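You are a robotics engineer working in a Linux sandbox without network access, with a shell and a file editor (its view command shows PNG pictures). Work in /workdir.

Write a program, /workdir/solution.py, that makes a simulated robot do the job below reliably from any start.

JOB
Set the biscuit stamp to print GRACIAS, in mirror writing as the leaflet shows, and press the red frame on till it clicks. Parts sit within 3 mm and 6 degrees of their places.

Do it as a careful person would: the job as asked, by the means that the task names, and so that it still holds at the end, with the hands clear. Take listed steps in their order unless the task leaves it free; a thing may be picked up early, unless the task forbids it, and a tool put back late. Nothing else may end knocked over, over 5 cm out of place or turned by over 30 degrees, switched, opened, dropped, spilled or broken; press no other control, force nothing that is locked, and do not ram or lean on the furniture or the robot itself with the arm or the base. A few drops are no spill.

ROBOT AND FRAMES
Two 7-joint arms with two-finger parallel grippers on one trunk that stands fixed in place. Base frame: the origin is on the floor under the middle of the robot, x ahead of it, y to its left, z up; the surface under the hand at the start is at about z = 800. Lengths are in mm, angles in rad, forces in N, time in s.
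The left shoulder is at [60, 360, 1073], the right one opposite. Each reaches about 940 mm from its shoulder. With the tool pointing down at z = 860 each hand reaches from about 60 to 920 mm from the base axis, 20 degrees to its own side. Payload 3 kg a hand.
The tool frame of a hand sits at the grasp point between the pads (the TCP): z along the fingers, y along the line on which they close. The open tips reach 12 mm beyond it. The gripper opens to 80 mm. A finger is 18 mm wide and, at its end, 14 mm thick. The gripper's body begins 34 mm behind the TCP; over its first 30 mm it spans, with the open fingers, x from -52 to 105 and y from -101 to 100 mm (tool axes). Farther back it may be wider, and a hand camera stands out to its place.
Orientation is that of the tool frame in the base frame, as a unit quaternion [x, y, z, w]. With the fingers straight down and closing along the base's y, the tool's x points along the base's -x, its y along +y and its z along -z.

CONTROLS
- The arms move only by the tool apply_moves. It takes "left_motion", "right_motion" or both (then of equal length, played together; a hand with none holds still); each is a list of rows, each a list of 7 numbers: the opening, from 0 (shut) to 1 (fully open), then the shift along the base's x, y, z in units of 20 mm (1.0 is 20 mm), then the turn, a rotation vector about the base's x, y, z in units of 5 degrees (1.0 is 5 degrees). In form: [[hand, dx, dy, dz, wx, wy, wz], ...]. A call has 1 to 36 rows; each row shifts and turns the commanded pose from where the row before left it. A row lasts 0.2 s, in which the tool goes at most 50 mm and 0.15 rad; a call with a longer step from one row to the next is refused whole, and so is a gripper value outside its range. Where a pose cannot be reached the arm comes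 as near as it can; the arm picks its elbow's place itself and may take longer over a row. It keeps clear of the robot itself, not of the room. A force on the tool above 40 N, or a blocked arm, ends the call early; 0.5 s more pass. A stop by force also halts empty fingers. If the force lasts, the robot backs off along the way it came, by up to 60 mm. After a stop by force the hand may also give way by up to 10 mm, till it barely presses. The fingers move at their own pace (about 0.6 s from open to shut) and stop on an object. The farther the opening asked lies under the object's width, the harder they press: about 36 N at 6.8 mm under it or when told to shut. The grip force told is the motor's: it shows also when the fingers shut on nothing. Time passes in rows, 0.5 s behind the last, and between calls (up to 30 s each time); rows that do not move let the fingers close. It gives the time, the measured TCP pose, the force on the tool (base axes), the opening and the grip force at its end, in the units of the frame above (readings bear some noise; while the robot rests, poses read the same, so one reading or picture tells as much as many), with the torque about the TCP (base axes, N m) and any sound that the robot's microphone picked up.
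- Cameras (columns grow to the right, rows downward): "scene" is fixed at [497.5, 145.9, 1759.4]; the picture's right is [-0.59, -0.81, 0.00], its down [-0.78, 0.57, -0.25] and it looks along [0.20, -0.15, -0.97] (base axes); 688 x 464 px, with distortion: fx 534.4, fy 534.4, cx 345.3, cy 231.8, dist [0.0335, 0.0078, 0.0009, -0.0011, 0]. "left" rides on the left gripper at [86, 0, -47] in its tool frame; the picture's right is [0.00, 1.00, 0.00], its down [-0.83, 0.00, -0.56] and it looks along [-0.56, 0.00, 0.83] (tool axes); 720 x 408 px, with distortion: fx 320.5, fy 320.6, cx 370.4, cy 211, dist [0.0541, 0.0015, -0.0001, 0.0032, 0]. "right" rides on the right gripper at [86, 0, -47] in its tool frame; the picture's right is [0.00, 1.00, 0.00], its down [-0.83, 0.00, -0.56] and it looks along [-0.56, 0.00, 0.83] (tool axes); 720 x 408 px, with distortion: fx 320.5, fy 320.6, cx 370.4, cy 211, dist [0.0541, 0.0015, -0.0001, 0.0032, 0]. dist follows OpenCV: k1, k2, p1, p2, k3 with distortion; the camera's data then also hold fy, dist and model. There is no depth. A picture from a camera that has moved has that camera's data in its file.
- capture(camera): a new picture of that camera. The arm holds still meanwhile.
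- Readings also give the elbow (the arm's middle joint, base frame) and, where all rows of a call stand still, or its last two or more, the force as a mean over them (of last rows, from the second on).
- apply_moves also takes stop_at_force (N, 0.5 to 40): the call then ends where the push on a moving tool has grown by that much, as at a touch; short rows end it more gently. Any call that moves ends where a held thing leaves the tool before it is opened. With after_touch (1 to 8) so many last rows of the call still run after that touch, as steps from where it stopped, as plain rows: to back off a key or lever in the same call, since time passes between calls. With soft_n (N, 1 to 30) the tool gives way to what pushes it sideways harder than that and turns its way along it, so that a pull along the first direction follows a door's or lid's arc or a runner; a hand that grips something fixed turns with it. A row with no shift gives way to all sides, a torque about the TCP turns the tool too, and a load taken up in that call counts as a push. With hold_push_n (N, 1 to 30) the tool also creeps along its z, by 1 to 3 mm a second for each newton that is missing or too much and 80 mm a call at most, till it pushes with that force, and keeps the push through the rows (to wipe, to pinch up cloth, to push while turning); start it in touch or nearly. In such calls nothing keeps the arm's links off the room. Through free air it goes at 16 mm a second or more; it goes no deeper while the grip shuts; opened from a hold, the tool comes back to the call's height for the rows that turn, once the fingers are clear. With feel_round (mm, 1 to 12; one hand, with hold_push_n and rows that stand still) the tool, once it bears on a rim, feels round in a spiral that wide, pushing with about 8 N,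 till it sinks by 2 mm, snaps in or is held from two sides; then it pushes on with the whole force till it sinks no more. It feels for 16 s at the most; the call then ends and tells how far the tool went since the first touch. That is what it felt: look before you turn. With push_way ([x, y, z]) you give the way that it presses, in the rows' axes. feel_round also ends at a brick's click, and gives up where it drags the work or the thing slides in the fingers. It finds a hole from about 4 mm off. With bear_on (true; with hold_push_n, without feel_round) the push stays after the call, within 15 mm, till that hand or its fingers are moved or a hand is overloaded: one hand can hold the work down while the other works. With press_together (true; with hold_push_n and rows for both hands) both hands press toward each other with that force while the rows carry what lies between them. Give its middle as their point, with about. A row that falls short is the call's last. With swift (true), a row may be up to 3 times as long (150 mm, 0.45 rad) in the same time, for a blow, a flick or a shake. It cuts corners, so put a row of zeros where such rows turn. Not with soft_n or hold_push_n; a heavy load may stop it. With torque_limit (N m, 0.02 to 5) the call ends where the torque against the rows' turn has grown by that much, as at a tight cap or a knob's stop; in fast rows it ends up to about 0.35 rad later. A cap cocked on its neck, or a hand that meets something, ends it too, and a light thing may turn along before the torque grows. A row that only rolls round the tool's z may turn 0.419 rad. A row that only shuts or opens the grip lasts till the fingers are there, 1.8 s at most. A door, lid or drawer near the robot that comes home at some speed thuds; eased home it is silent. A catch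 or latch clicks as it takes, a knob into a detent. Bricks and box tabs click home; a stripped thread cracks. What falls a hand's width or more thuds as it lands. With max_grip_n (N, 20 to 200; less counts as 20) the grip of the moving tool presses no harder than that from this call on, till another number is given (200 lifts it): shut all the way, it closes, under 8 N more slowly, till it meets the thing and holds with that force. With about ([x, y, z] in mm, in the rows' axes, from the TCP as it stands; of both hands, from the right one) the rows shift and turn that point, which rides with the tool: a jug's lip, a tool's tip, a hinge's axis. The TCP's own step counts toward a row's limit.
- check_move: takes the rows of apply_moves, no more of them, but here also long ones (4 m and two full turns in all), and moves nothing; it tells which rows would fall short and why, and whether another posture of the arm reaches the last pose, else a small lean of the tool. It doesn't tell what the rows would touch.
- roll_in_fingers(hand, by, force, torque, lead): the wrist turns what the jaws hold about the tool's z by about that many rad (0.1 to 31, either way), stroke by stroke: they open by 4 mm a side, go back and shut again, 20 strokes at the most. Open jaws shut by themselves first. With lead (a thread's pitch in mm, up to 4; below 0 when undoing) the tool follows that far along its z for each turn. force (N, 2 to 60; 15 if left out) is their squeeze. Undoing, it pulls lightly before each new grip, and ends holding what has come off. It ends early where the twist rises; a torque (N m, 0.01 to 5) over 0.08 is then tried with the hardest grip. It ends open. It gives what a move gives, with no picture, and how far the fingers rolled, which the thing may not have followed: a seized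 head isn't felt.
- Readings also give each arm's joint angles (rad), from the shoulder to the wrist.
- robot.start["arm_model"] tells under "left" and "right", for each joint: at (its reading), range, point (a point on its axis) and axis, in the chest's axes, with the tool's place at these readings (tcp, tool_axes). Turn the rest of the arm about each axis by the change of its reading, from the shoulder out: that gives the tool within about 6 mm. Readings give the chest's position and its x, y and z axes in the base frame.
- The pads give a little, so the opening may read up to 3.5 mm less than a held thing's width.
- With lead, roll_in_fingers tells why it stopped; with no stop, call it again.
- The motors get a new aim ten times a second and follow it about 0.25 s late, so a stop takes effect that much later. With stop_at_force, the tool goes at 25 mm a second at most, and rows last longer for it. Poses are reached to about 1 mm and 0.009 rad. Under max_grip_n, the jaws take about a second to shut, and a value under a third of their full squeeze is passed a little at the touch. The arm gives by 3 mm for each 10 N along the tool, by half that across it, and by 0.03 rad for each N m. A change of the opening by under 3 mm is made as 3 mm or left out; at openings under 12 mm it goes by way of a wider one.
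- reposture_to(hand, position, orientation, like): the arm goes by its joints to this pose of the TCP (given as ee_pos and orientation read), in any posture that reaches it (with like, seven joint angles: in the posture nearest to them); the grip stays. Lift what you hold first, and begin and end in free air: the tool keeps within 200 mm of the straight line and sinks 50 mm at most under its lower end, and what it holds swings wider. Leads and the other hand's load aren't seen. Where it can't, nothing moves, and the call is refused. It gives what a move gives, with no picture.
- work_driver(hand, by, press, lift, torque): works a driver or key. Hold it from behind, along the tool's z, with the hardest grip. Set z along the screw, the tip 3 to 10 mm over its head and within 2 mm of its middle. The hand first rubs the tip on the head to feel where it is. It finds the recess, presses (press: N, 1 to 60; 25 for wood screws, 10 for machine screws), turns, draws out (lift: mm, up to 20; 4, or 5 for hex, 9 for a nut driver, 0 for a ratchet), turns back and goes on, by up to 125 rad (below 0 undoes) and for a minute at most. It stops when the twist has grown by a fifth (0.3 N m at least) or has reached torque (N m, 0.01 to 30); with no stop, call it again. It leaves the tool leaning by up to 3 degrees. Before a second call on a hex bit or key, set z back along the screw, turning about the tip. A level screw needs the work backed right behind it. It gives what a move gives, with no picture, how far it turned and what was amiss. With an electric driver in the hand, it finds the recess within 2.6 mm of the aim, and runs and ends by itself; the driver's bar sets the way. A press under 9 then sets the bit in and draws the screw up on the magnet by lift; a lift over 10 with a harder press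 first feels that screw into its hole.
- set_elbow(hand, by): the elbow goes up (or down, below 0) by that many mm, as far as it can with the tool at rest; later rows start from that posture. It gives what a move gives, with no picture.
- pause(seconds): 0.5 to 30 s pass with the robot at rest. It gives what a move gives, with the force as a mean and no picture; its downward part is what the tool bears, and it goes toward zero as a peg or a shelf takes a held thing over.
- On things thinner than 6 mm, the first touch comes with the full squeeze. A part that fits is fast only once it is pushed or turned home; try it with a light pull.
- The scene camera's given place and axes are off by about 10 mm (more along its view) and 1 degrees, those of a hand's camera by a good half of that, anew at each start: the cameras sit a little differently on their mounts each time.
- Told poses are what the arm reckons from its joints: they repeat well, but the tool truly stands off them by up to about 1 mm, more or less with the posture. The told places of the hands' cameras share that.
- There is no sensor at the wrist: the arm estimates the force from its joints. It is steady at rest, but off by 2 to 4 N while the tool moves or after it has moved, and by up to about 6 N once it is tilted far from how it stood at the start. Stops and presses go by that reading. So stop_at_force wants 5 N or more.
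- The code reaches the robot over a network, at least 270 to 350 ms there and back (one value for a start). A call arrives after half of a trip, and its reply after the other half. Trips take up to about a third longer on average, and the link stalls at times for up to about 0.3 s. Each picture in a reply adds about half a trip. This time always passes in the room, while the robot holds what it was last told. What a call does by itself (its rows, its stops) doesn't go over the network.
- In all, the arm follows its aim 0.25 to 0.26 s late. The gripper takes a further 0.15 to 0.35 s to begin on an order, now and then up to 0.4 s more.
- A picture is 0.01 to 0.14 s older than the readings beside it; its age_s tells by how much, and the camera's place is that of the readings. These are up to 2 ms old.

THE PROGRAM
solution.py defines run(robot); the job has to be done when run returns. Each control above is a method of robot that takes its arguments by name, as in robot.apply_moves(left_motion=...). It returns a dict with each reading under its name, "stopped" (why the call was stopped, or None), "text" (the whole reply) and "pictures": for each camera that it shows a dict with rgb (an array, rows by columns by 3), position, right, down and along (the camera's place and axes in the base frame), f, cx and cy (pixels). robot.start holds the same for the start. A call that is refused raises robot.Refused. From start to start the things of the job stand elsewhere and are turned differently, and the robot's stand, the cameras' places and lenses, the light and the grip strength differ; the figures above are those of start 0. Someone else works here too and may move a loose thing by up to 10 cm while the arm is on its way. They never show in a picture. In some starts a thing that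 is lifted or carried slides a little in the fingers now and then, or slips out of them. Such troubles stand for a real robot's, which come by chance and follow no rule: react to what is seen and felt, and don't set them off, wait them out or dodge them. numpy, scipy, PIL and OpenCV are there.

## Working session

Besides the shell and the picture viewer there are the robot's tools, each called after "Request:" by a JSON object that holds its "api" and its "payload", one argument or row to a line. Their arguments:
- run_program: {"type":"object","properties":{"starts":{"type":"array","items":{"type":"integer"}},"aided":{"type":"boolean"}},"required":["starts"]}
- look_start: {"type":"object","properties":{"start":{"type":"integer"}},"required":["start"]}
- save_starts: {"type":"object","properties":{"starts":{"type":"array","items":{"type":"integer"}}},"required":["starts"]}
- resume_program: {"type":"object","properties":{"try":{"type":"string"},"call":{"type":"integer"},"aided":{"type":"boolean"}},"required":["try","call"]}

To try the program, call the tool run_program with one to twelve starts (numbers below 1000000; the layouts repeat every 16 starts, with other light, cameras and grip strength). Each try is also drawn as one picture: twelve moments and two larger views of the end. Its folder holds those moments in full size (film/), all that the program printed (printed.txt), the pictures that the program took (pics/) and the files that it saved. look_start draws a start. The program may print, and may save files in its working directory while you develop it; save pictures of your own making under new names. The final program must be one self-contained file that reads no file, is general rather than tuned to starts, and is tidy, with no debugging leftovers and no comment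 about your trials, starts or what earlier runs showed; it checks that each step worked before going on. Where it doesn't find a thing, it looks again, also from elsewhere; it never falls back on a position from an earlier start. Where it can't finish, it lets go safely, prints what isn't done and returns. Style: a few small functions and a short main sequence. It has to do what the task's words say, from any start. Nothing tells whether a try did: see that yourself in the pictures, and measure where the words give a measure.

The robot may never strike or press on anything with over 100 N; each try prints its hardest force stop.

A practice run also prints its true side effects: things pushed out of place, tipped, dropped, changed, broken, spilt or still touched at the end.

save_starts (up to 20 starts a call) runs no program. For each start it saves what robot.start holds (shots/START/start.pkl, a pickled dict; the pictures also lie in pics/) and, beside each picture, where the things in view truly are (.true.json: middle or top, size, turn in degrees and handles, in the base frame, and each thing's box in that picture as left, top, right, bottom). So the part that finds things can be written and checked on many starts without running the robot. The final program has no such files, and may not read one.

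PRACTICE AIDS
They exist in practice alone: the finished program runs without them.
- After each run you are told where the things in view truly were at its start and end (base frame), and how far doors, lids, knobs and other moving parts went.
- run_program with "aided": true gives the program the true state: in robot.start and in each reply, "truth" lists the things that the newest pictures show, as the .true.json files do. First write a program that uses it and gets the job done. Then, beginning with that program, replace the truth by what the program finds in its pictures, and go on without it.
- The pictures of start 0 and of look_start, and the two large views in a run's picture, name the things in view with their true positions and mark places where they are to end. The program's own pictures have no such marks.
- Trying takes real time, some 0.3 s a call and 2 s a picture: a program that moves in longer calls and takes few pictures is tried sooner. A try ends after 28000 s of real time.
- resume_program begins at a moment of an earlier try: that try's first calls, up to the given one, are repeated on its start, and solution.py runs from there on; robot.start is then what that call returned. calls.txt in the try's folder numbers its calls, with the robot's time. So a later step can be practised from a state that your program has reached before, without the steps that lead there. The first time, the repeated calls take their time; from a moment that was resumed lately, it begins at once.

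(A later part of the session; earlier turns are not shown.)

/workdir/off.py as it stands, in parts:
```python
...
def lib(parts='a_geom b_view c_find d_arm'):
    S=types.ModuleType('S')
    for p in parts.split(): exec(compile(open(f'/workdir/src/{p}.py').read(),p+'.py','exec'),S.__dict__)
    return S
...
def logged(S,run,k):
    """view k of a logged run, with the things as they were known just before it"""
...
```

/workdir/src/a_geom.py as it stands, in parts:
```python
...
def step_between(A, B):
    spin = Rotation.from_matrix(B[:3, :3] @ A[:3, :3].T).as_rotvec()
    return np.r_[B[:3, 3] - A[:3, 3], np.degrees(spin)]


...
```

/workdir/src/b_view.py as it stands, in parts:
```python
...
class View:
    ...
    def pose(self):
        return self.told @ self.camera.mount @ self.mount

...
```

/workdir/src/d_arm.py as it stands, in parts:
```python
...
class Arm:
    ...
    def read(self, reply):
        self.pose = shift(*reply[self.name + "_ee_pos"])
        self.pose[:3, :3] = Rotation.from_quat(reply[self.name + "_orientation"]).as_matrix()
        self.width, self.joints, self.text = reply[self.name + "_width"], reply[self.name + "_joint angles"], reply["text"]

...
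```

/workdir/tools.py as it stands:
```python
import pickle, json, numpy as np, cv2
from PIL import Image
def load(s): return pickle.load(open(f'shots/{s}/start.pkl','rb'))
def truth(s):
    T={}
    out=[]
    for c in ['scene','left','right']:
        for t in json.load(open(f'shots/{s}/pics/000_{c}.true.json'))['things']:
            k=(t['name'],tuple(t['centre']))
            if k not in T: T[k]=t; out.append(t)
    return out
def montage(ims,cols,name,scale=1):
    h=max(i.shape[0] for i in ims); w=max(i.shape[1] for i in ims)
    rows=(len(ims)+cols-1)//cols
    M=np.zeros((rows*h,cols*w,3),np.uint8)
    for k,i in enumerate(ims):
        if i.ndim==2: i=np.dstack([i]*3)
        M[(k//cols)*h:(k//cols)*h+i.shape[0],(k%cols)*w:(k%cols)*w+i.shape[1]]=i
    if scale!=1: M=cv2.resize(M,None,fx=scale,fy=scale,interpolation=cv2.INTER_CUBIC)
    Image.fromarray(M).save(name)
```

```bash
cd /workdir && cat src/e_plan.py src/f_job.py
```

```text
# ---------------------------------------------------------------- planning

Grasp = namedtuple("Grasp", "pose width opening cost neat")


def grasps(axis, width, low, high, lifts, steepness=(-2, 2), neat=True):
    """Grasps that close along one axis of a part and keep the finger tips from passing a box."""
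    middle, half, found = np.add(high, low) / 2, np.subtract(high, low) / 2, []
    for angle, y, lift in product(range(0, 360, 10), np.eye(3)[axis] * [[1], [-1]], lifts):
        z = apply(turn(*angle * y), np.eye(3)[axis - 1])
        T = shift(*middle + np.clip(2 * z, -1, 1) * (half - 12 * abs(z) - 9 * abs(np.cross(y, z))) - lift * z)
        T[:3, :3] = np.c_[np.cross(y, z), y, z]
        if steepness[0] < -z[2] < steepness[1]:
            found.append(Grasp(T, width, width + 12, 0.8 * lift / max(*lifts, 1), neat))
    return found


def askew(grasp, roll, yaw, x, y):
    """A grasp whose pads meet a tile at an angle or off its middle; good enough to get it out of a tight place."""
    skew = np.hypot(roll, yaw)
    opening = min(3 * round((grasp.width + 9 + skew / 5 + 2 * abs(y)) / 3), 80)
    cost = grasp.cost + (skew / 16) ** 2 + (abs(x) + abs(y)) / 8
    return Grasp(grasp.pose @ turn(roll, 0, yaw) @ shift(x, y), grasp.width, opening, cost, False)


GRASPS = {
    TILE: grasps(1, 22, (-5, 0, 14), (5, 0, 20), (0, 2), (0.4, 2))
    + grasps(1, 26, (-5, 0, 1), (5, 0, 21), (0, 5), (-2, 0.4))
    + grasps(0, 18, (0, -7, 6), (0, 7, 17), (0, 4, 8)) + grasps(2, 23.5, (-5, -7, 11.7), (5, 7, 11.7), (0, 5)),
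    FRAME: [g for x in (0, -55, 55) for g in grasps(1, 44, (x - 12, 0, 5), (x + 12, 0, 19), (0, 4, 9), (0.8, 2), x == 0)],
    BLOCK: grasps(1, 56, (-12, 0, -30), (12, 0, -12), (0, 7), (0.8, 2)),
}
ASKEW = [askew(grasp, *off) for grasp in GRASPS[TILE]
         for off in [*product((-22, -11, 0, 11, 22), (-30, -15, 0, 15, 30), (-3, 0, 3), (0,)),
                     *product((-8, -4, 0, 4, 8), (0,), (-3, 0, 3), (-24, 24))]]
LEANS = [turn(), turn(20), turn(-20), turn(y=20), turn(y=-20)]


def merits(arms, poses, choices, relief):
    """For each arm, pose of a part and grasp: how good the hand's pose is, or minus infinity."""
    tools = np.array(poses)[:, None] @ np.array([g.pose for g in choices])
    openings = np.array([g.opening for g in choices])
    lean = np.degrees(np.arccos(np.clip(-tools[..., 2, 2], -1, 1)))
    merit = np.full((len(arms), *lean.shape), -np.inf)
    for (arm, mine), opening in product(zip(arms, merit), set(openings)):
        chosen = (lean < 47) & (openings == opening)
        if chosen.any():
            slack, room = arm.slack(tools[chosen]), arm.room(tools[chosen], relief, opening)
            good = np.minimum(slack, 25) / 20 + np.minimum(room, 6) / 8 - (lean[chosen] / 25) ** 2 - 2
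            mine[chosen] = np.where((slack > 0) & (room > 0), good, -np.inf)
    return merit - [g.cost for g in choices]


def offers(arms, thing, relief):
    """The best grasps at which the thing can be taken where it is, and their merits for each arm."""
    for choices in [GRASPS[thing.shape]] + [ASKEW] * (thing.shape is TILE):
        merit = merits(arms, [thing.pose], choices, relief)[:, 0]
        best = [i for i in np.argsort(-merit.max(0))[:80] if np.isfinite(merit[:, i]).any()]
        if best:
            return [choices[i] for i in best], merit[:, best]
    raise Trouble("no hand can get at it")


def free_spots(board, relief, count):
    """Level places far from all else, near the middle of the arms' reach."""
    points = apply(board.pose, grid(np.arange(-200, 201, 20), np.arange(-260, 101, 20), 0)).reshape(-1, 3)
    points[:, 2] = surface(board, points)
    around = points[:, None] + grid(*[np.arange(-120, 121, 6)] * 2, 0).reshape(-1, 3)
    rise, away = relief.under(around, relief.narrow) - around[..., 2], norm(around - points[:, None], axis=2)
    space = np.where(abs(rise) > 4, np.where(rise > 15, away, 2 * away), 120).min(1)
    merit, spots = np.minimum(space, 70) - norm(points[:, :2] - (600, 0), axis=1) / 8, []
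    for _ in range(count):
        spots.append(points[merit.argmax()])
        merit[norm(points - spots[-1], axis=1) < 60] = -np.inf
    return spots


def level_places(shape, poses, board, relief):
    """Those of the poses at which a long part rests on one level with room round it."""
    low, high = shape.corners.min(0), shape.corners.max(0)
    base = grid(np.linspace(low[0] - 5, high[0] + 5, 24), np.linspace(low[1] - 5, high[1] + 5, 9), low[2])
    poses = [placed(T, np.r_[T[:2, 3], surface(board, T[:3, 3]) - low[2]]) for T in poses]
    return [T for T in poses if (abs(relief.under(apply(T, base), relief.narrow) - T[2, 3] - low[2]) < 3).all()]


def way_stations(arms, shape, goals, board, relief):
    """The goals, then the places from which one move leads there, then those two moves off; each with its worth."""
    worth = np.zeros(len(goals))
    yield goals, worth
    if shape is TILE:
        stops = [resting(turn(z=yaw) @ rest, spot, spot[2])
                 for spot, rest, yaw in product(free_spots(board, relief, 3), RESTS[:5], range(0, 360, 30))]
    else:
        stops = level_places(shape, [board.pose @ shift(x, y) @ turn(z=yaw) for x, y, yaw in product(
            range(-120, 121, 30), range(-240, 61, 30), range(0, 360, 30))], board, relief)
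    choices, leans = [g for g in GRASPS[shape] if g.neat and g.cost < 0.5], LEANS[:5 if shape is TILE else 1]
    lifting = merits(arms, stops, choices, relief)
    for _ in range(3):
        values = (lifting + (merits(arms, goals, choices, relief) + worth[:, None]).max(1, keepdims=True)).max((0, 2))
        best = np.flatnonzero(np.isfinite(values))
        if not len(best):
            return
        goals = [leaned(stops[i], lean) for i in best for lean in leans]
        worth = np.array([values[i] - lean_of(lean) / 40 for i in best for lean in leans])
        yield goals, worth


def leaned(T, lean):
    return resting(T @ lean, apply(T, MIDDLE), apply(T, TILE.corners)[:, 2].min()) if lean_of(lean) else T


def plan(arms, thing, choices, merit, goals, board, relief):
    """The next move that brings a thing nearer to a goal: arm, grasp, where to take it, and whether that is a goal.

    Where no grasp suits both ends, the thing is set down on the way; a tile may be let go leaning, to tip over.
    """
    up = abs(thing.pose[2, :3]).argmax()
    for moves, (places, worth) in enumerate(way_stations(arms, thing.shape, goals, board, relief)):
        total = merits(arms, places, choices, relief) + worth[:, None] + merit[:, None]
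        plain = (np.array(places)[:, 2, up] * np.sign(thing.pose[2, up]) > 0.99) & (moves > 0)
        total[:, ~plain[:, None] & ~np.array([g.neat for g in choices])] = -np.inf
        if np.isfinite(total).any():
            arm, place, grasp = np.unravel_index(total.argmax(), total.shape)
            return arms[arm], choices[grasp], places[place], moves == 0
    raise Trouble("no hand can take it where it has to go")


def slot(block, index):
    """Where a letter of the word belongs: the first one on the right, as a stamp prints mirrored."""
    return block.pose @ shift(22 * (3 - index), 0, -9.7)


# ---------------------------------------------------------------- keeping track of things

def varied(poses, count):
    """A few of the poses whose orientations differ most."""
    flat = poses[:, :3, :3].reshape(-1, 9)
    chosen = [poses[:, 2, 0].argmax()]
    while len(chosen) < count:
        chosen.append(norm(flat[:, None] - flat[chosen], axis=2).min(1).argmax())
    return poses[chosen]


class Bench:
    """The arms, and what is known about the things in front of them."""

    def __init__(self, robot):
        self.arms, self.scene = [Arm(robot, name) for name in ("left", "right")], Camera(robot, "scene")
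        self.ground, self.things, self.slots = Relief(np.full(Relief.SIZE, TABLE + 240, np.float32)), [], {}

    def relief(self, without=None):
        for index, tile in self.slots.items():
            tile.pose = slot(self.block, index)
        return self.ground.among([t for t in self.things if t is not without and all(t is not a.load for a in self.arms)])

    def others(self):
        return self.things + [self.board, self.leaflet]

    def tour(self):
        """Pictures from above with the arms out of the way, and from both hands from several sides."""
        for arm in self.arms:
            arm.opening = 0 if arm.load else 80
            arm.park(self.relief())
        views = [self.scene.look()]
        board, relief = find_board(views), Relief()
        relief.add(apply(board.pose, corners([box(700, 400, 0, 110)])))
        for y in range(0, 200, 10):
            relief.add(apply(board.pose, corners([((-255, 140 + y, 0), (255, 400, min(1.38 * y + 10, 260)))])))
        relief = relief.among([])
        for arm in self.arms:
            poses = varied(arm.lookouts(board.place + (0, 90 * arm.side, 0), (270, 330), relief), 5)
            for T in poses[arm.coordinates(poses)[:, 5].argsort()[::int(arm.side)]]:
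                arm.go(T, relief)
                views.append(arm.look())
                if arm.load:
                    views[-1].cover(apply(arm.load.pose, 1.2 * arm.load.shape.corners))
            arm.park(relief)
        return views

    def survey(self):
        """Find everything anew."""
        views, cameras = self.tour(), [self.scene] + [arm.camera for arm in self.arms]
        held = {arm.load.shape: arm.load for arm in self.arms if arm.load}
        self.board = calibrate(views, cameras)
        self.leaflet, self.things, self.slots = find_leaflet(views, self.board), [], {}
        self.block, q = find_block(views, self.board, self.leaflet, [self.leaflet])
        if self.block.pose[:3, 1] @ self.board.pose[:3, 1] < 0:
            self.block.pose = self.block.pose @ turn(z=180)
        self.things.append(self.block)
        self.frame, qf = (held[FRAME], 1) if FRAME in held else find_frame(views, self.board, self.leaflet, self.others())
        self.things += [self.frame] * (FRAME not in held)
        for index in range(len(WORD)):
            tile = Thing(TILE, slot(self.block, index))
            merit = judged(tile, fit([tile], views, (3, 2), self.others(), firmness=(3,) * 6), views, [self.frame])
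            if tile.letter:
                self.things.append(tile)
                if tile.letter == WORD[index] and (tile.letter in "IS" or tile.pose[:3, 1] @ self.block.pose[:3, 1] > 0):
                    self.slots[index] = tile
        for _ in range(2):
            for spot in tile_spots(views, self.board, self.leaflet, self.things):
                tile = find_tile(spot, views, self.board, self.others())[1]
                self.things += [tile] * (tile is not None)
            qq = fit(self.things + [self.board], views, (5, 4, 3, 3, 2, 2, 1.5), self.others(), cameras + views)
        self.ground = find_relief(views, self.board, self.leaflet, self.things)
        self.things += held.values()
        note('survey', q, qf, qq, ''.join(t.letter or '?' for t in self.things if t.shape is TILE), list(self.slots))

    def track(self, thing, view, firmness):
        """Bring the pose of a thing up to date from a close picture."""
        before = thing.pose
        guesses = [shift(x, y) @ before for x, y in ((0, 0), (2, 2), (2, -2), (-2, 2), (-2, -2))]
        others = [t for t in self.others() if t is not thing]
        found, agreement = best_fit(thing.shape, guesses, [view], (8, 6, 4, 3, 2, 2), others, firmness=firmness)
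        note('track', thing.letter or len(thing.shape.points), agreement, step_between(before, found.pose))
        if agreement < 0.35:
            raise Trouble("a thing is not where it was")
        thing.pose = found.pose


# ---------------------------------------------------------------- handling

def clear_for(bench, arm):
    for other in bench.arms:
        if other is not arm:
            other.park(bench.relief())


def take(bench, arm, thing, grasp):
    """Look at a thing from close by, take it, and lift it."""
    clear_for(bench, arm)
    arm.opening = grasp.opening
    arm.go(shift(z=45) @ thing.pose @ grasp.pose, bench.relief())
    bench.track(thing, arm.look(), (0.1, 0.1, 4, 4, 4, 0.05))
    goal = thing.pose @ grasp.pose
    arm.slide(shift(z=32) @ goal)
    free = arm.lower(goal, 4, 8)
    note('at', free, step_between(goal, arm.pose))
    if free:
        arm.grip(0)
        note('width', arm.width, grasp.width)
        if abs(arm.width - grasp.width) < (3 if grasp.neat else 9):
            hold = inv(goal) @ thing.pose
            middle = apply(inv(arm.pose) @ thing.pose, thing.shape.corners.mean(0)) * (1, 0, 1)
            arm.load, arm.grasp, arm.hold = thing, grasp, placed(hold, middle - hold[:3, :3] @ thing.shape.corners.mean(0))
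        else:
            arm.grip(grasp.opening)
    arm.slide(shift(z=45) @ arm.pose)
    if not arm.load:
        raise Trouble("the fingers did not get hold of it")


def check_load(bench, arm):
    if arm.width < arm.grasp.width - 7:
        bench.things.remove(arm.load)
        arm.load = None
        raise Trouble("it slipped out of the fingers")


def release(arm):
    arm.grip(arm.grasp.opening)
    thing, arm.load = arm.load, None
    thing.pose = arm.pose @ arm.hold
    arm.slide(shift(z=45) @ arm.pose)


def set_down(bench, arm, place):
    """Put the load down, and see how it has come to rest."""
    thing, goal = arm.load, place @ inv(arm.hold)
    arm.go(shift(z=30) @ goal, bench.relief())
    check_load(bench, arm)
    arm.slide(shift(z=12) @ goal)
    free = arm.lower(shift(z=0.5) @ goal, 2, 6)
    note('down', free, step_between(goal, arm.pose))
    release(arm)
    view = arm.look()
    if thing.shape is not TILE:
        return bench.track(thing, view, (0.1, 0.1, 4, 4, 4, 0.05))
    way = thing.pose[:3, abs(thing.pose[2, :3]).argmin()]
    spot = shift(*apply(thing.pose, MIDDLE)) @ turn(z=np.degrees(np.arctan2(way[1], way[0])))
    merit, found = find_tile(spot, [view], bench.board, [t for t in bench.others() if t is not thing])
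    note('rest', merit, found and (found.letter, step_between(thing.pose, found.pose)))
    if found is None:
        raise Trouble("the tile did not come to rest where it was put")
    thing.pose, thing.letter = found.pose, found.letter


def advance(bench, thing, goals):
    """Make one move with a thing. Returns the arm and the goal if it now holds the thing fit for that goal."""
    relief, holder = bench.relief(thing), [arm for arm in bench.arms if arm.load is thing]
    if holder:
        move = plan(holder, thing, [holder[0].grasp], np.zeros((1, 1)), goals, bench.board, relief)
    else:
        move = plan(bench.arms, thing, *offers(bench.arms, thing, relief), goals, bench.board, relief)
    arm, grasp, place, last = move
    note('plan', thing.letter, arm.name, grasp[1:], 180 - lean_of(thing.pose @ grasp.pose), 180 - lean_of(place @ grasp.pose), last)
    if not holder:
        take(bench, arm, thing, grasp)
    if last:
        return arm, place
    set_down(bench, arm, place)


def measure(bench, arm):
    """See how the block stands and how the load sits in the fingers, both in one picture."""
    view = arm.look()
    check_load(bench, arm)
    bench.track(arm.load, view, (1, 1, 1, 1, 1, 1))
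    arm.hold = inv(arm.pose) @ arm.load.pose
    bench.track(bench.block, view, (0.1, 0.1, 0.5, 8, 8, 0.05))


def mate(bench, arm, place, entry, clear):
    """Lower the load onto the block till it is at this place; it meets the block that high over it."""
    seat = inv(bench.block.pose) @ place

    def tool(height):
        return bench.block.pose @ shift(z=height) @ seat @ inv(arm.hold)

    arm.go(tool(clear + 22), bench.relief())
    measure(bench, arm)
    for attempt in range(6):
        arm.slide(tool(entry + 7))
        note('near', step_between(tool(entry + 7), arm.pose))
        measure(bench, arm)
        for height in (4.5, 2):
            arm.slide(tool(entry + height))
            note('near', step_between(tool(entry + height), arm.pose))
        free = arm.lower(tool(-1), 1.5, 6)
        off = step_between(tool(0), arm.pose)
        note('MATE', attempt, free, off)
        arm.look()
        if off[2] < entry - 4:
            return
    raise Trouble("it does not go in")


def set_letter(bench, index):
    """Bring a tile with this letter of the word into its pocket."""
    letter = WORD[index]
    for _ in range(8):
        if index in bench.slots:
            return
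        loose = [t for t in bench.things if t.shape is TILE and t not in bench.slots.values()]
        tiles = [a.load for a in bench.arms if a.load] or [t for t in loose if t.letter == letter] or [t for t in loose if not t.letter]
        if not tiles:
            raise Trouble("no tile with the letter %s is to be seen" % letter)
        tile = tiles[0]
        ready = advance(bench, tile, [slot(bench.block, index) @ turn(z=a) for a in (0, 180)[:1 + (letter in "IS")]])
        if ready:
            arm, place = ready
            mate(bench, arm, place, 9.7, 24)
            release(arm)
            view = arm.look()
            bench.track(bench.block, view, (0.1, 0.1, 0.5, 8, 8, 0.05))
            tile.pose = slot(bench.block, index)
            bench.track(tile, view, (0.1, 0.1, 1, 1, 1, 0.05))
            note('SEAT', judged(tile, 0, [view], []), tile.letter)
            bench.slots[index] = tile
    raise Trouble("the letter %s is not set" % letter)


def press_frame(bench):
    for _ in range(4):
        ready = advance(bench, bench.frame, [bench.block.pose @ shift(z=-12) @ turn(z=a) for a in (0, 180)])
        if ready:
            arm, place = ready
            mate(bench, arm, place, 12, 26)
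            free = arm.lower(shift(z=-14) @ arm.pose, 1, 30)
            note('PRESS', free, step_between(place @ inv(arm.hold), arm.pose), arm.text[-200:])
            arm.look()
            release(arm)
            arm.look()
            return


def run(robot):
    bench = Bench(robot)
    for _ in range(2):
        try:
            bench.survey()
            for index in range(len(WORD)):
                set_letter(bench, index)
            press_frame(bench)
            break
        except Trouble as trouble:
            print(trouble)
            note('TROUBLE', trouble)
    for arm in bench.arms:
        arm.park(bench.relief())
```

```bash
cd /workdir && cat src/c_find.py
```

```text
# ---------------------------------------------------------------- finding things

def gather(views, colour, points):
    """How much each point has a colour in each view; nan where it does not show."""
    uvs = [view.project(points) for view in views]
    return np.array([np.where(v.shows(uv), sample(v.map(colour), uv), np.nan) for v, uv in zip(views, uvs)])


def mean_of(values, weights=1.0):
    weights = np.isfinite(values) * weights
    return (np.nan_to_num(values) * weights).sum(0) / np.maximum(weights.sum(0), 1e-6)


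def mostly(values):
    """A mean over views in which the few that say no count for more."""
    return mean_of(values, 1 / (np.nan_to_num(values) + 0.25))


def find_board(views):
    """The green board, with its y axis toward the leaflet."""
    points = grid(np.arange(200, 1200, 2), np.arange(-700, 700, 2), TABLE + 12)
    mask = cv2.morphologyEx(np.uint8(mean_of(gather(views, green, points)) > 0.5), cv2.MORPH_OPEN, disc(2))
    outlines = cv2.findContours(mask, cv2.RETR_EXTERNAL, cv2.CHAIN_APPROX_SIMPLE)[0]
    (j, i), size, angle = cv2.minAreaRect(max(outlines, key=cv2.contourArea))
    yaw = 90 - angle if size[0] > size[1] else -angle
    poses = [shift(*points[round(i), round(j)]) @ turn(z=yaw + half) for half in (0, 180)]
    beyond = grid(np.arange(-150, 150, 10), np.arange(200, 280, 10), 30)
    return Thing(BOARD, max(poses, key=lambda T: mean_of(gather(views, pale, apply(T, beyond))).mean()))


def calibrate(views, cameras):
    """Find the board, and correct the cameras till all views agree on it."""
    board = find_board([view for view in views if view.camera.name != "scene"])
    fit([board], views, (30, 20, 12, 6, 3, 2, 2), cameras=cameras, firmness=(0.01, 0.01, 3, 10, 10, 0.01))
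    fit([board], views, (3, 2, 2), cameras=views, firmness=(10, 10, 10, 30, 30, 30))
    top = apply(board.pose, grid(np.arange(-200, 200, 10), np.arange(-120, 120, 10), 0))
    for camera in cameras:
        camera.cast = np.nanmedian(gather([v for v in views if v.camera is camera], lambda v: v.warmth, top)) + 0.53
    return board


def best_fit(shape, guesses, views, reaches, others=(), **options):
    """The best of the fits from several first guesses, and the share of its edges that agree."""
    things = [Thing(shape, T) for T in guesses]
    return max(((t, fit([t], views, reaches, others, **options)) for t in things), key=lambda pair: pair[1])


def find_leaflet(views, board):
    """The leaflet, which leans back from a foot behind the board."""
    def standing(x, y):
        return board.pose @ shift(x, y, -9) @ turn(52.4) @ shift(0, 163)

    def contrast(T, inside, outside):
        return np.subtract(*(mean_of(gather(views, pale, apply(T, points))).mean() for points in (inside, outside)))

    foot, sides = grid(np.arange(-160, 160, 8), np.arange(2, 8, 2), 0), grid(np.array([-1, 1]), np.arange(-160, -60, 4), 0)
    y = max(range(140, 260, 3), key=lambda y: contrast(standing(0, y), foot - (0, 163, 0), -foot - (0, 163, 0)))
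    x = max(range(-90, 90, 3), key=lambda x: contrast(standing(x, y), sides * (206, 1, 1), sides * (214, 1, 1)))
    leaflet = Thing(LEAFLET, standing(x, y))
    fit([leaflet], views, (5, 3, 2, 2), [board], firmness=(0.3, 0.3, 10, 10, 10, 0.3))
    return leaflet


def surface(board, points):
    return TABLE + 12 * (abs(apply(inv(board.pose), points)[..., :2]) < (220, 140)).all(-1)


def table_map(views, colour, board, leaflet, height, gap, width):
    """A map, in the board's axes, of the things of a colour that reach this height and are under this width."""
    points = apply(board.pose, grid(np.arange(-420, 420, gap), np.arange(-380, 220, gap), 0))
    points[..., 2] = surface(board, points) + height
    local = apply(inv(leaflet.pose), points)
    shown = gather(views, colour, points)
    blank = (local[..., 2] < 2) & (abs(local[..., 0]) < 212) | (np.isfinite(shown).sum(0) < 2)
    colours = np.where(blank, 1, mostly(shown)).astype(np.float32)
    return cv2.morphologyEx(colours, cv2.MORPH_TOPHAT, np.ones((width // gap + 1,) * 2)) * ~blank, points


def find_bar(colours, points, length, width):
    """The pose, on the table, of the rectangle that stands out best on a map with 2 mm cells."""
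    best = -1, None
    for yaw in range(0, 180, 3):
        along, across, _ = np.moveaxis(abs(apply(turn(z=-yaw), grid(*[np.arange(-110, 111, 2)] * 2, 0))), -1, 0)
        inner = (along < length / 2) & (across < width / 2)
        outer = (along < length / 2 + 10) & (across < width / 2 + 10) & ~inner
        scores = cv2.filter2D(colours, -1, inner / inner.sum() - 0.7 * outer / outer.sum())
        if scores.max() > best[0]:
            best = scores.max(), shift(*points[np.unravel_index(scores.argmax(), scores.shape)][:2], TABLE) @ turn(z=yaw)
    way = points[1, 0] - points[0, 0]
    return best[1] @ turn(z=np.degrees(np.arctan2(way[1], way[0])))


def find_block(views, board, leaflet, others):
    T = find_bar(*table_map(views, foreign, board, leaflet, 18, 2, 90), 190, 56)
    guesses = [T @ shift(z=z) @ turn(y=tilt) for z, tilt in ((39, 0), (51, 0), (48, 5), (48, -5))]
    block = Thing(BLOCK, best_fit(TRAY, guesses, views, (10, 6, 4, 3, 2), others)[0].pose)
    return block, fit([block], views, (2, 1.5, 1.5), others)


def find_frame(views, board, leaflet, others):
    T = find_bar(*table_map(views, scarlet, board, leaflet, 15, 2, 80), 171, 44)
    rests = (0, 0, 0), (12, 0, 0), (7, 16, 0), (7, -16, 0), (8, 0, 7), (8, 0, -7)
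    guesses = [T @ shift(0, y, z) @ turn(a, b) for y, (z, a, b) in product((-4, 0, 4), rests)]
    return best_fit(FRAME, guesses, views, (5, 4, 3, 2, 1.5, 1.5), others)


# ---------------------------------------------------------------- letter tiles

def arc(x, y, rx, ry, first, last):
    angles = np.radians(np.linspace(first, last, 24))
    return list(np.c_[x + rx * np.cos(angles), y + ry * np.sin(angles)])


BOWL = [(4.6, -8.2), (4.6, 8.1)] + arc(-1, 3.75, 4.2, 4.35, 90, 270) + [(4.6, -0.6)]
HOOK = [(-4.5, 5.3), (-2.5, 7.5), (0, 8), (3, 7.4), (4.8, 4.3), (4, 1.5), (0, 0)]
STROKES = {  # the middle lines of the mirrored letters, as seen from above
    "G": [arc(0, 0, 6, 8.2, 135, -180) + [(0, -0.5)]],
    "R": [BOWL, [(-0.4, -1), (-5.7, -8.2)]],
    "A": [[(-6.1, -8.2), (0, 8.2), (6.2, -8.2)], [(-4, -2.8), (4, -2.8)]],
    "C": [arc(-0.5, 0, 6, 8.2, 135, -135)],
    "I": [[(0, -8), (0, 8)], [(-3, 8.1), (3, 8.1)], [(-3, -8.1), (3, -8.1)]],
    "S": [HOOK, np.negative(HOOK)],
    "U": [[(5.1, 8.1)] + arc(0, -3, 5.1, 5.4, 0, -180) + [(-5.1, 8.1)]],
    "P": [BOWL],
    "E": [[(-5, 8.1), (4.8, 8.1), (4.8, -8.1), (-5, -8.1)], [(4.8, 0), (-3.3, 0)]],
}
FACE = grid(np.arange(-9.5, 9.6, 0.5), np.arange(-11.5, 11.6, 0.5), 23)
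RESTS = [turn(), turn(y=90), turn(y=-90), turn(90), turn(-90), turn(180)]
MIDDLE = np.array([0, 0, 10.5])


def glyph(letter):
    lines = [np.int32(np.array(line)[:, ::-1] * 10 + (100, 80)) for line in STROKES[letter]]
    return cv2.GaussianBlur(cv2.polylines(np.zeros((161, 201), np.float32), lines, False, 1, 26), (0, 0), 8)[::5, ::5].copy()


GLYPHS = {letter: glyph(letter) for letter in STROKES}


def read_letter(tile, views, others):
    """How well each letter, upright or turned round, matches the tile's face; and how well the face shows."""
    points, keys = apply(tile.pose, FACE), list(product(GLYPHS, (1, -1)))
    scores, weights = [np.zeros(len(keys))], [1e-6]
    for view, face in zip(views, gather(views, dark, points)):
        ray = view.pose[:3, 3] - tile.place
        facing = unit(ray) @ tile.pose[:3, 2]
        hidden = any(o.hides(points[::19, ::23].reshape(-1, 3), view.pose[:3, 3]).mean() > 0.3 for o in others)
        if facing > 0.3 and np.isfinite(face).all() and not hidden:
            scores.append([cv2.matchTemplate(face[::way, ::way].astype(np.float32), GLYPHS[letter], cv2.TM_CCOEFF_NORMED).max()
                           for letter, way in keys])
            weights.append((facing * view.focal[0] / norm(ray)) ** 2)
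    return dict(zip(keys, np.average(scores, 0, weights))), sum(weights)


def tile_spots(views, board, leaflet, others):
    """Poses, with their yaw up to a quarter turn, of the small pale things on board and table."""
    colours, points = table_map(views, pale, board, leaflet, 15, 1, 44)
    for other in others:
        colours[(abs(apply(inv(other.pose), points)) < other.shape.corners.max(0) + (2, 2, 99)).all(-1)] = 0
    strength = cv2.GaussianBlur(cv2.morphologyEx(colours, cv2.MORPH_OPEN, disc(5)), (0, 0), 6)
    spots = []
    for i, j in np.argwhere((strength > 0.45) & (strength == cv2.dilate(strength, disc(13)))):
        patch = cv2.GaussianBlur(cv2.getRectSubPix(colours, (41, 41), (float(j), float(i))), (0, 0), 1)
        slope = np.dot((1, 1j), np.reshape(np.gradient(patch), (2, -1)))
        yaw = np.angle((abs(slope) ** 2 * np.exp(4j * np.angle(slope))).sum(), deg=True) / 4
        spots.append(placed(board.pose, points[i, j]) @ turn(z=yaw))
    return spots


def resting(T, point, height):
    """A tile turned like T, with its middle over the point and its lowest corner at this height."""
    middle, lowest = T[:3, :3] @ MIDDLE, (TILE.corners @ T[2, :3]).min()
    return placed(T, np.r_[point[:2] - middle[:2], height - lowest])


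def judged(tile, agreement, views, others):
    """The merit of a fitted tile. It gets its letter, and is turned so that this stands along its y axis."""
    matches, shown = read_letter(tile, views, others)
    letter, way = max(matches, key=matches.get)
    tile.pose = tile.pose @ turn(z=90 - 90 * way)
    tile.letter = letter if matches[letter, way] > 0.65 else None
    return agreement + 0.5 * min(shown, 1) * (matches[letter, way] - 0.55)


def find_tile(spot, views, board, others):
    """The tile at a spot: standing if that fits, else lying, else leaning on something; or None."""
    point = spot[:3, 3]
    heights = {surface(board, point + (x, y, 0)) for x, y in product((-14, 14), repeat=2)}
    standing = [turn(z=yaw) @ rest for rest in RESTS[::5] for yaw in range(0, 180, 30)]
    lying = [turn(z=yaw) @ rest for rest in RESTS[1:4:2] for yaw in range(0, 360, 30)]
    leaning = [turn(*lean) @ T for T in standing[:6] + lying[::3] for lean in ((28, 0), (-28, 0), (0, 28), (0, -28))]
    best = 0.62, None
    for turns, firmness in ((standing[:6:3], 1), (standing + lying, 1), (leaning, 0.05)):
        for T, height in product(turns, heights):
            tile = Thing(TILE, resting(spot @ T, point, height))
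            agreement = fit([tile], views, (5, 4, 3, 2, 1.5), others, firmness=(0.1, 0.1, 0.3, firmness, firmness, 0.05))
            if agreement > best[0] - 0.2:
                best = max(best, (judged(tile, agreement, views, others), tile), key=lambda pair: pair[0])
        if best[0] > 0.76:
            break
    return best


def bare_relief(board, leaflet, relief):
    """The relief with board and leaflet on it."""
    relief.add(apply(board.pose, BOARD.corners))
    for y in range(-163, 163, 4):
        relief.add(apply(leaflet.pose, corners([((-211, y, 0), (211, y + 4, 0))])))
    relief.add(apply(leaflet.pose, corners([((-211, 163, 0), (211, 163, -90))])))
    return relief


def find_relief(views, board, leaflet, things):
    """All that stands about but for these things: what is small counts as low, what is wide or unseen as tall."""
    relief, movable = Relief(), Relief().among([*things, leaflet])
    cells = grid(*(low + np.arange(2, size, 4) for low, size in zip(Relief.CORNER, Relief.SIZE)), TABLE)
    filled = movable.under(cells, movable.wide) == TABLE
    for level, width, overhang, height in ((16, 3, 0, 44), (45, 13, 2, 120)):
        points = cells + (0, 0, level)
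        unseen = ~np.any([view.shows(view.project(points)) for view in views], 0)
        filled &= (mostly(gather(views, foreign, points)) > 0.45) | unseen
        filled = cv2.dilate(cv2.erode(np.uint8(filled), np.ones((width, width))), np.ones((width + 2 * overhang,) * 2)) > 0
        relief.heights[np.kron(filled, np.ones((4, 4), bool))] = TABLE + height
    return bare_relief(board, leaflet, relief)
```

```bash
cd /workdir && cat > t7.py <<'E'
from off import *
S=lib('a_geom b_view c_find d_arm e_plan')
for run in ('013_start0','013_start1'):
    D=pickle.load(open(f'runs/{run}/log.pkl','rb'))
    for k,l in enumerate(D['log'][:34]):
        if l['cam']=='scene': continue
        v,arm,things,fx=logged(S,run,k)
        P=arm.pose.copy(); arm.read(l['r'])
        d=S.step_between(arm.pose,P)
        print(run,k,l['cam'],'%5s'%bool(l['r']['stopped']),d, arm.pose[:3,3], l['pic'].get('age_s'))
E
python3 t7.py
```

```text
013_start0 1 left False [-0.83  1.36 -0.07 -0.18 -0.    0.06] [ 659.9   -3.9 1049.9] 0.031
013_start0 2 left False [-0.62  0.69  0.29 -0.09 -0.11 -0.07] [758.9 118.5 974.7] 0.022
013_start0 3 left False [-0.39 -0.13 -0.08  0.07 -0.02 -0.13] [657.5  19.6 994. ] 0.036
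013_start0 4 left False [ 0.05  0.12 -0.    0.01  0.02 -0.05] [ 555.5  108.3 1010.2] 0.043
013_start0 5 left False [ 0.29  0.39  0.16 -0.14 -0.01 -0.03] [723.4  84.1 994.8] 0.037
013_start0 6 right False [ 3.58 -0.8   0.41 -0.1   0.06 -0.23] [ 743.6 -128.4  992.4] 0.036
013_start0 7 right False [ 1.34 -2.39  1.15  0.01 -0.02 -0.04] [690.9 -85.3 995.6] 0.03
013_start0 8 right False [ 0.41 -1.2  -0.59  0.03  0.08 -0.14] [ 671.2 -275.7 1009.7] 0.031
013_start0 9 right False [ 0.3  -0.08 -0.13 -0.09 -0.09 -0.06] [ 594.8 -127.9  972.8] 0.029
013_start0 10 right False [ 1.9   1.39  0.7  -0.2  -0.01 -0.03] [ 692.2 -170.9  995.4] 0.023
013_start0 11 right False [ 2.68 -1.48  0.24 -0.1  -0.   -0.16] [ 684.7 -269.8  872.6] 0.042
013_start0 12 right False [ 1.78 -2.32 -0.12 -0.09  0.06 -0.05] [767.4 -85.6 914.5] 0.03
013_start0 13 right False [ 1.57 -1.87 -0.07  0.09 -0.   -0.08] [768.8 -89.7 884.7] 0.022
013_start0 14 right  True [ 1.44 -1.86 -0.25  0.1   0.13 -0.04] [769.6 -89.6 879.1] 0.033
013_start0 15 right False [ 1.63 -1.7  -0.29 -0.02 -0.02 -0.1 ] [767.8 -89.3 884.6] 0.038
013_start0 16 right  True [ 1.62 -2.04 -0.32  0.02  0.12 -0.04] [769.6 -90.3 879.3] 0.049
013_start0 17 right False [ 1.42 -2.05 -0.25 -0.08  0.03 -0.04] [768.1 -89.9 884.6] 0.018
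013_start0 18 right  True [ 1.14 -1.67 -0.4  -0.01  0.03 -0.06] [768.7 -90.5 879.4] 0.019
013_start0 19 right False [ 1.37 -2.05 -0.34 -0.07  0.07 -0.02] [768.5 -90.4 884.3] 0.048
013_start0 20 right  True [ 1.07 -1.65 -0.05  0.08  0.09 -0.02] [767.9 -89.4 878.2] 0.035
013_start0 21 right False [ 1.27 -1.54  0.08 -0.06  0.05 -0.04] [768.9 -89.9 884.5] 0.027
013_start0 22 right  True [ 1.51 -1.86 -0.27  0.01  0.06 -0.06] [768.6 -89.7 879. ] 0.025
013_start0 23 right False [ 1.42 -1.73 -0.39  0.01  0.02 -0.07] [768.2 -90.4 885.3] 0.03
013_start0 24 right  True [ 1.59 -2.32 -0.45  0.04  0.04  0.02] [768.3 -88.5 877.5] 0.048
013_start0 26 left False [-0.94  0.84 -0.21 -0.08 -0.01 -0.48] [684.1  28.  993.7] 0.043
013_start0 27 left False [-0.8  -0.36  0.54 -0.01 -0.09 -0.18] [730.2 113.6 994.1] 0.031
013_start0 28 left False [ 0.17 -0.1  -0.02  0.01 -0.02 -0.13] [ 615.5  186.7 1010.2] 0.045
013_start0 29 left False [ 0.46  0.52  0.23  0.05  0.02 -0.02] [ 615.3  -46.8 1010. ] 0.046
013_start0 30 left False [ 0.04  0.65 -0.68 -0.05  0.1  -0.05] [728.7 108.9 995.4] 0.044
013_start0 31 right False [ 3.18 -1.04  0.5  -0.11  0.14 -0.05] [ 757.8 -109.4  992.5] 0.043
013_start0 32 right False [ 1.4  -2.11  1.14  0.13  0.07  0.01] [705.2 -67.5 995.7] 0.031
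013_start0 33 right False [ 0.49 -1.51 -0.33 -0.08  0.09  0.05] [ 695.6 -215.9  968.1] 0.035
013_start1 1 left False [-0.77  0.14  0.38 -0.03 -0.19  0.  ] [699.5 146.3 974. ] 0.098
013_start1 2 left False [-0.05 -0.59  0.45  0.05  0.03 -0.08] [556.3 148.5 993.5] 0.103
013_start1 3 left False [-0.66 -0.2  -0.03  0.09  0.07 -0.12] [ 546.9  282.2 1009.4] 0.091
013_start1 4 left False [ 0.01  0.97 -0.07 -0.1   0.08  0.07] [647.9 145.1 994.8] 0.091
013_start1 5 left False [-0.67  0.12 -0.04 -0.08 -0.03 -0.1 ] [ 542.6  128.8 1050.4] 0.108
013_start1 6 right False [ 2.44  1.48 -0.31  0.03  0.02 -0.09] [697.5 -58.  973.1] 0.091
013_start1 7 right False [ 1.51 -0.51  1.19 -0.07  0.13 -0.01] [616.2   7.1 995.5] 0.103
013_start1 8 right False [ 0.7   0.09 -0.47 -0.14 -0.02  0.18] [ 546.5 -171.5 1008.9] 0.113
013_start1 9 right False [-0.5   0.12  0.03  0.05 -0.09  0.08] [510.2  -9.4 972.9] 0.091
013_start1 10 right False [ 0.35  2.32  0.94  0.06 -0.15  0.  ] [592.4 -74.9 995.6] 0.096
013_start1 11 left False [-0.46  0.03 -0.23 -0.07  0.02 -0.09] [596.  141.8 883.8] 0.112
013_start1 12 left False [-0.33  0.08 -0.31 -0.06 -0.04 -0.06] [529.9 137.9 914.4] 0.089
013_start1 13 left False [-0.49  0.2   0.1  -0.11 -0.09 -0.01] [530.1 137.7 885. ] 0.095
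013_start1 14 left  True [-0.29  0.21 -0.29 -0.1  -0.09 -0.  ] [530.2 137.7 877.6] 0.1
013_start1 15 left False [-0.57  0.31 -0.19 -0.02 -0.02 -0.01] [528.9 136.7 885.9] 0.117
013_start1 16 left False [-0.42  0.23 -0.19 -0.1  -0.08  0.  ] [529.4 137.3 869.4] 0.115
013_start1 17 left False [-0.42  0.31 -0.19 -0.03 -0.01  0.02] [529.  137.3 913.9] 0.105
013_start1 18 right False [ 2.37  1.77  0.24 -0.13 -0.01  0.06] [455.1  25.2 883.4] 0.106
013_start1 19 right False [ 1.82 -0.59  0.01 -0.15 -0.02  0.03] [529.1 110.9 913.9] 0.099
013_start1 20 right False [ 2.15 -0.1   0.41 -0.1  -0.03  0.03] [531.3 109.7 884.2] 0.113
013_start1 21 right  True [ 1.69  0.03  0.12 -0.13 -0.03  0.04] [532.  110.4 877.2] 0.091
013_start1 22 right False [ 2.   -0.03  0.1  -0.04 -0.03  0.04] [531.  109.8 882.7] 0.123
013_start1 23 right  True [ 1.81 -0.19  0.06 -0.04 -0.04 -0.01] [532.  110.2 877.4] 0.119
013_start1 24 right False [ 1.93 -0.28  0.12 -0.05  0.05  0.07] [531.9 109.8 884.1] 0.098
013_start1 25 right  True [ 1.88 -0.58  0.2   0.02 -0.03  0.06] [532.  110.3 877.1] 0.097
013_start1 26 right False [ 2.21 -0.59 -0.24  0.04  0.04  0.08] [530.7 109.7 884.6] 0.123
013_start1 27 right  True [ 1.88 -0.4   0.16  0.04  0.05  0.05] [532.4 110.6 877.4] 0.091
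013_start1 28 right False [ 1.93 -0.21  0.02  0.01  0.04  0.06] [531.8 109.  883.8] 0.094
013_start1 29 right  True [ 1.8  -0.38  0.2   0.03 -0.03  0.04] [532.2 110.5 877.2] 0.119
013_start1 30 right False [ 1.85 -0.33 -0.02 -0.01  0.03  0.07] [530.8 109.5 883.8] 0.099
013_start1 31 right  True [ 1.82 -0.57 -0.09 -0.08  0.02  0.06] [531.9 109.7 877.5] 0.107
013_start1 33 left False [-0.6  -0.12  0.1   0.07 -0.08  0.03] [687.7 161.5 973.4] 0.104
```

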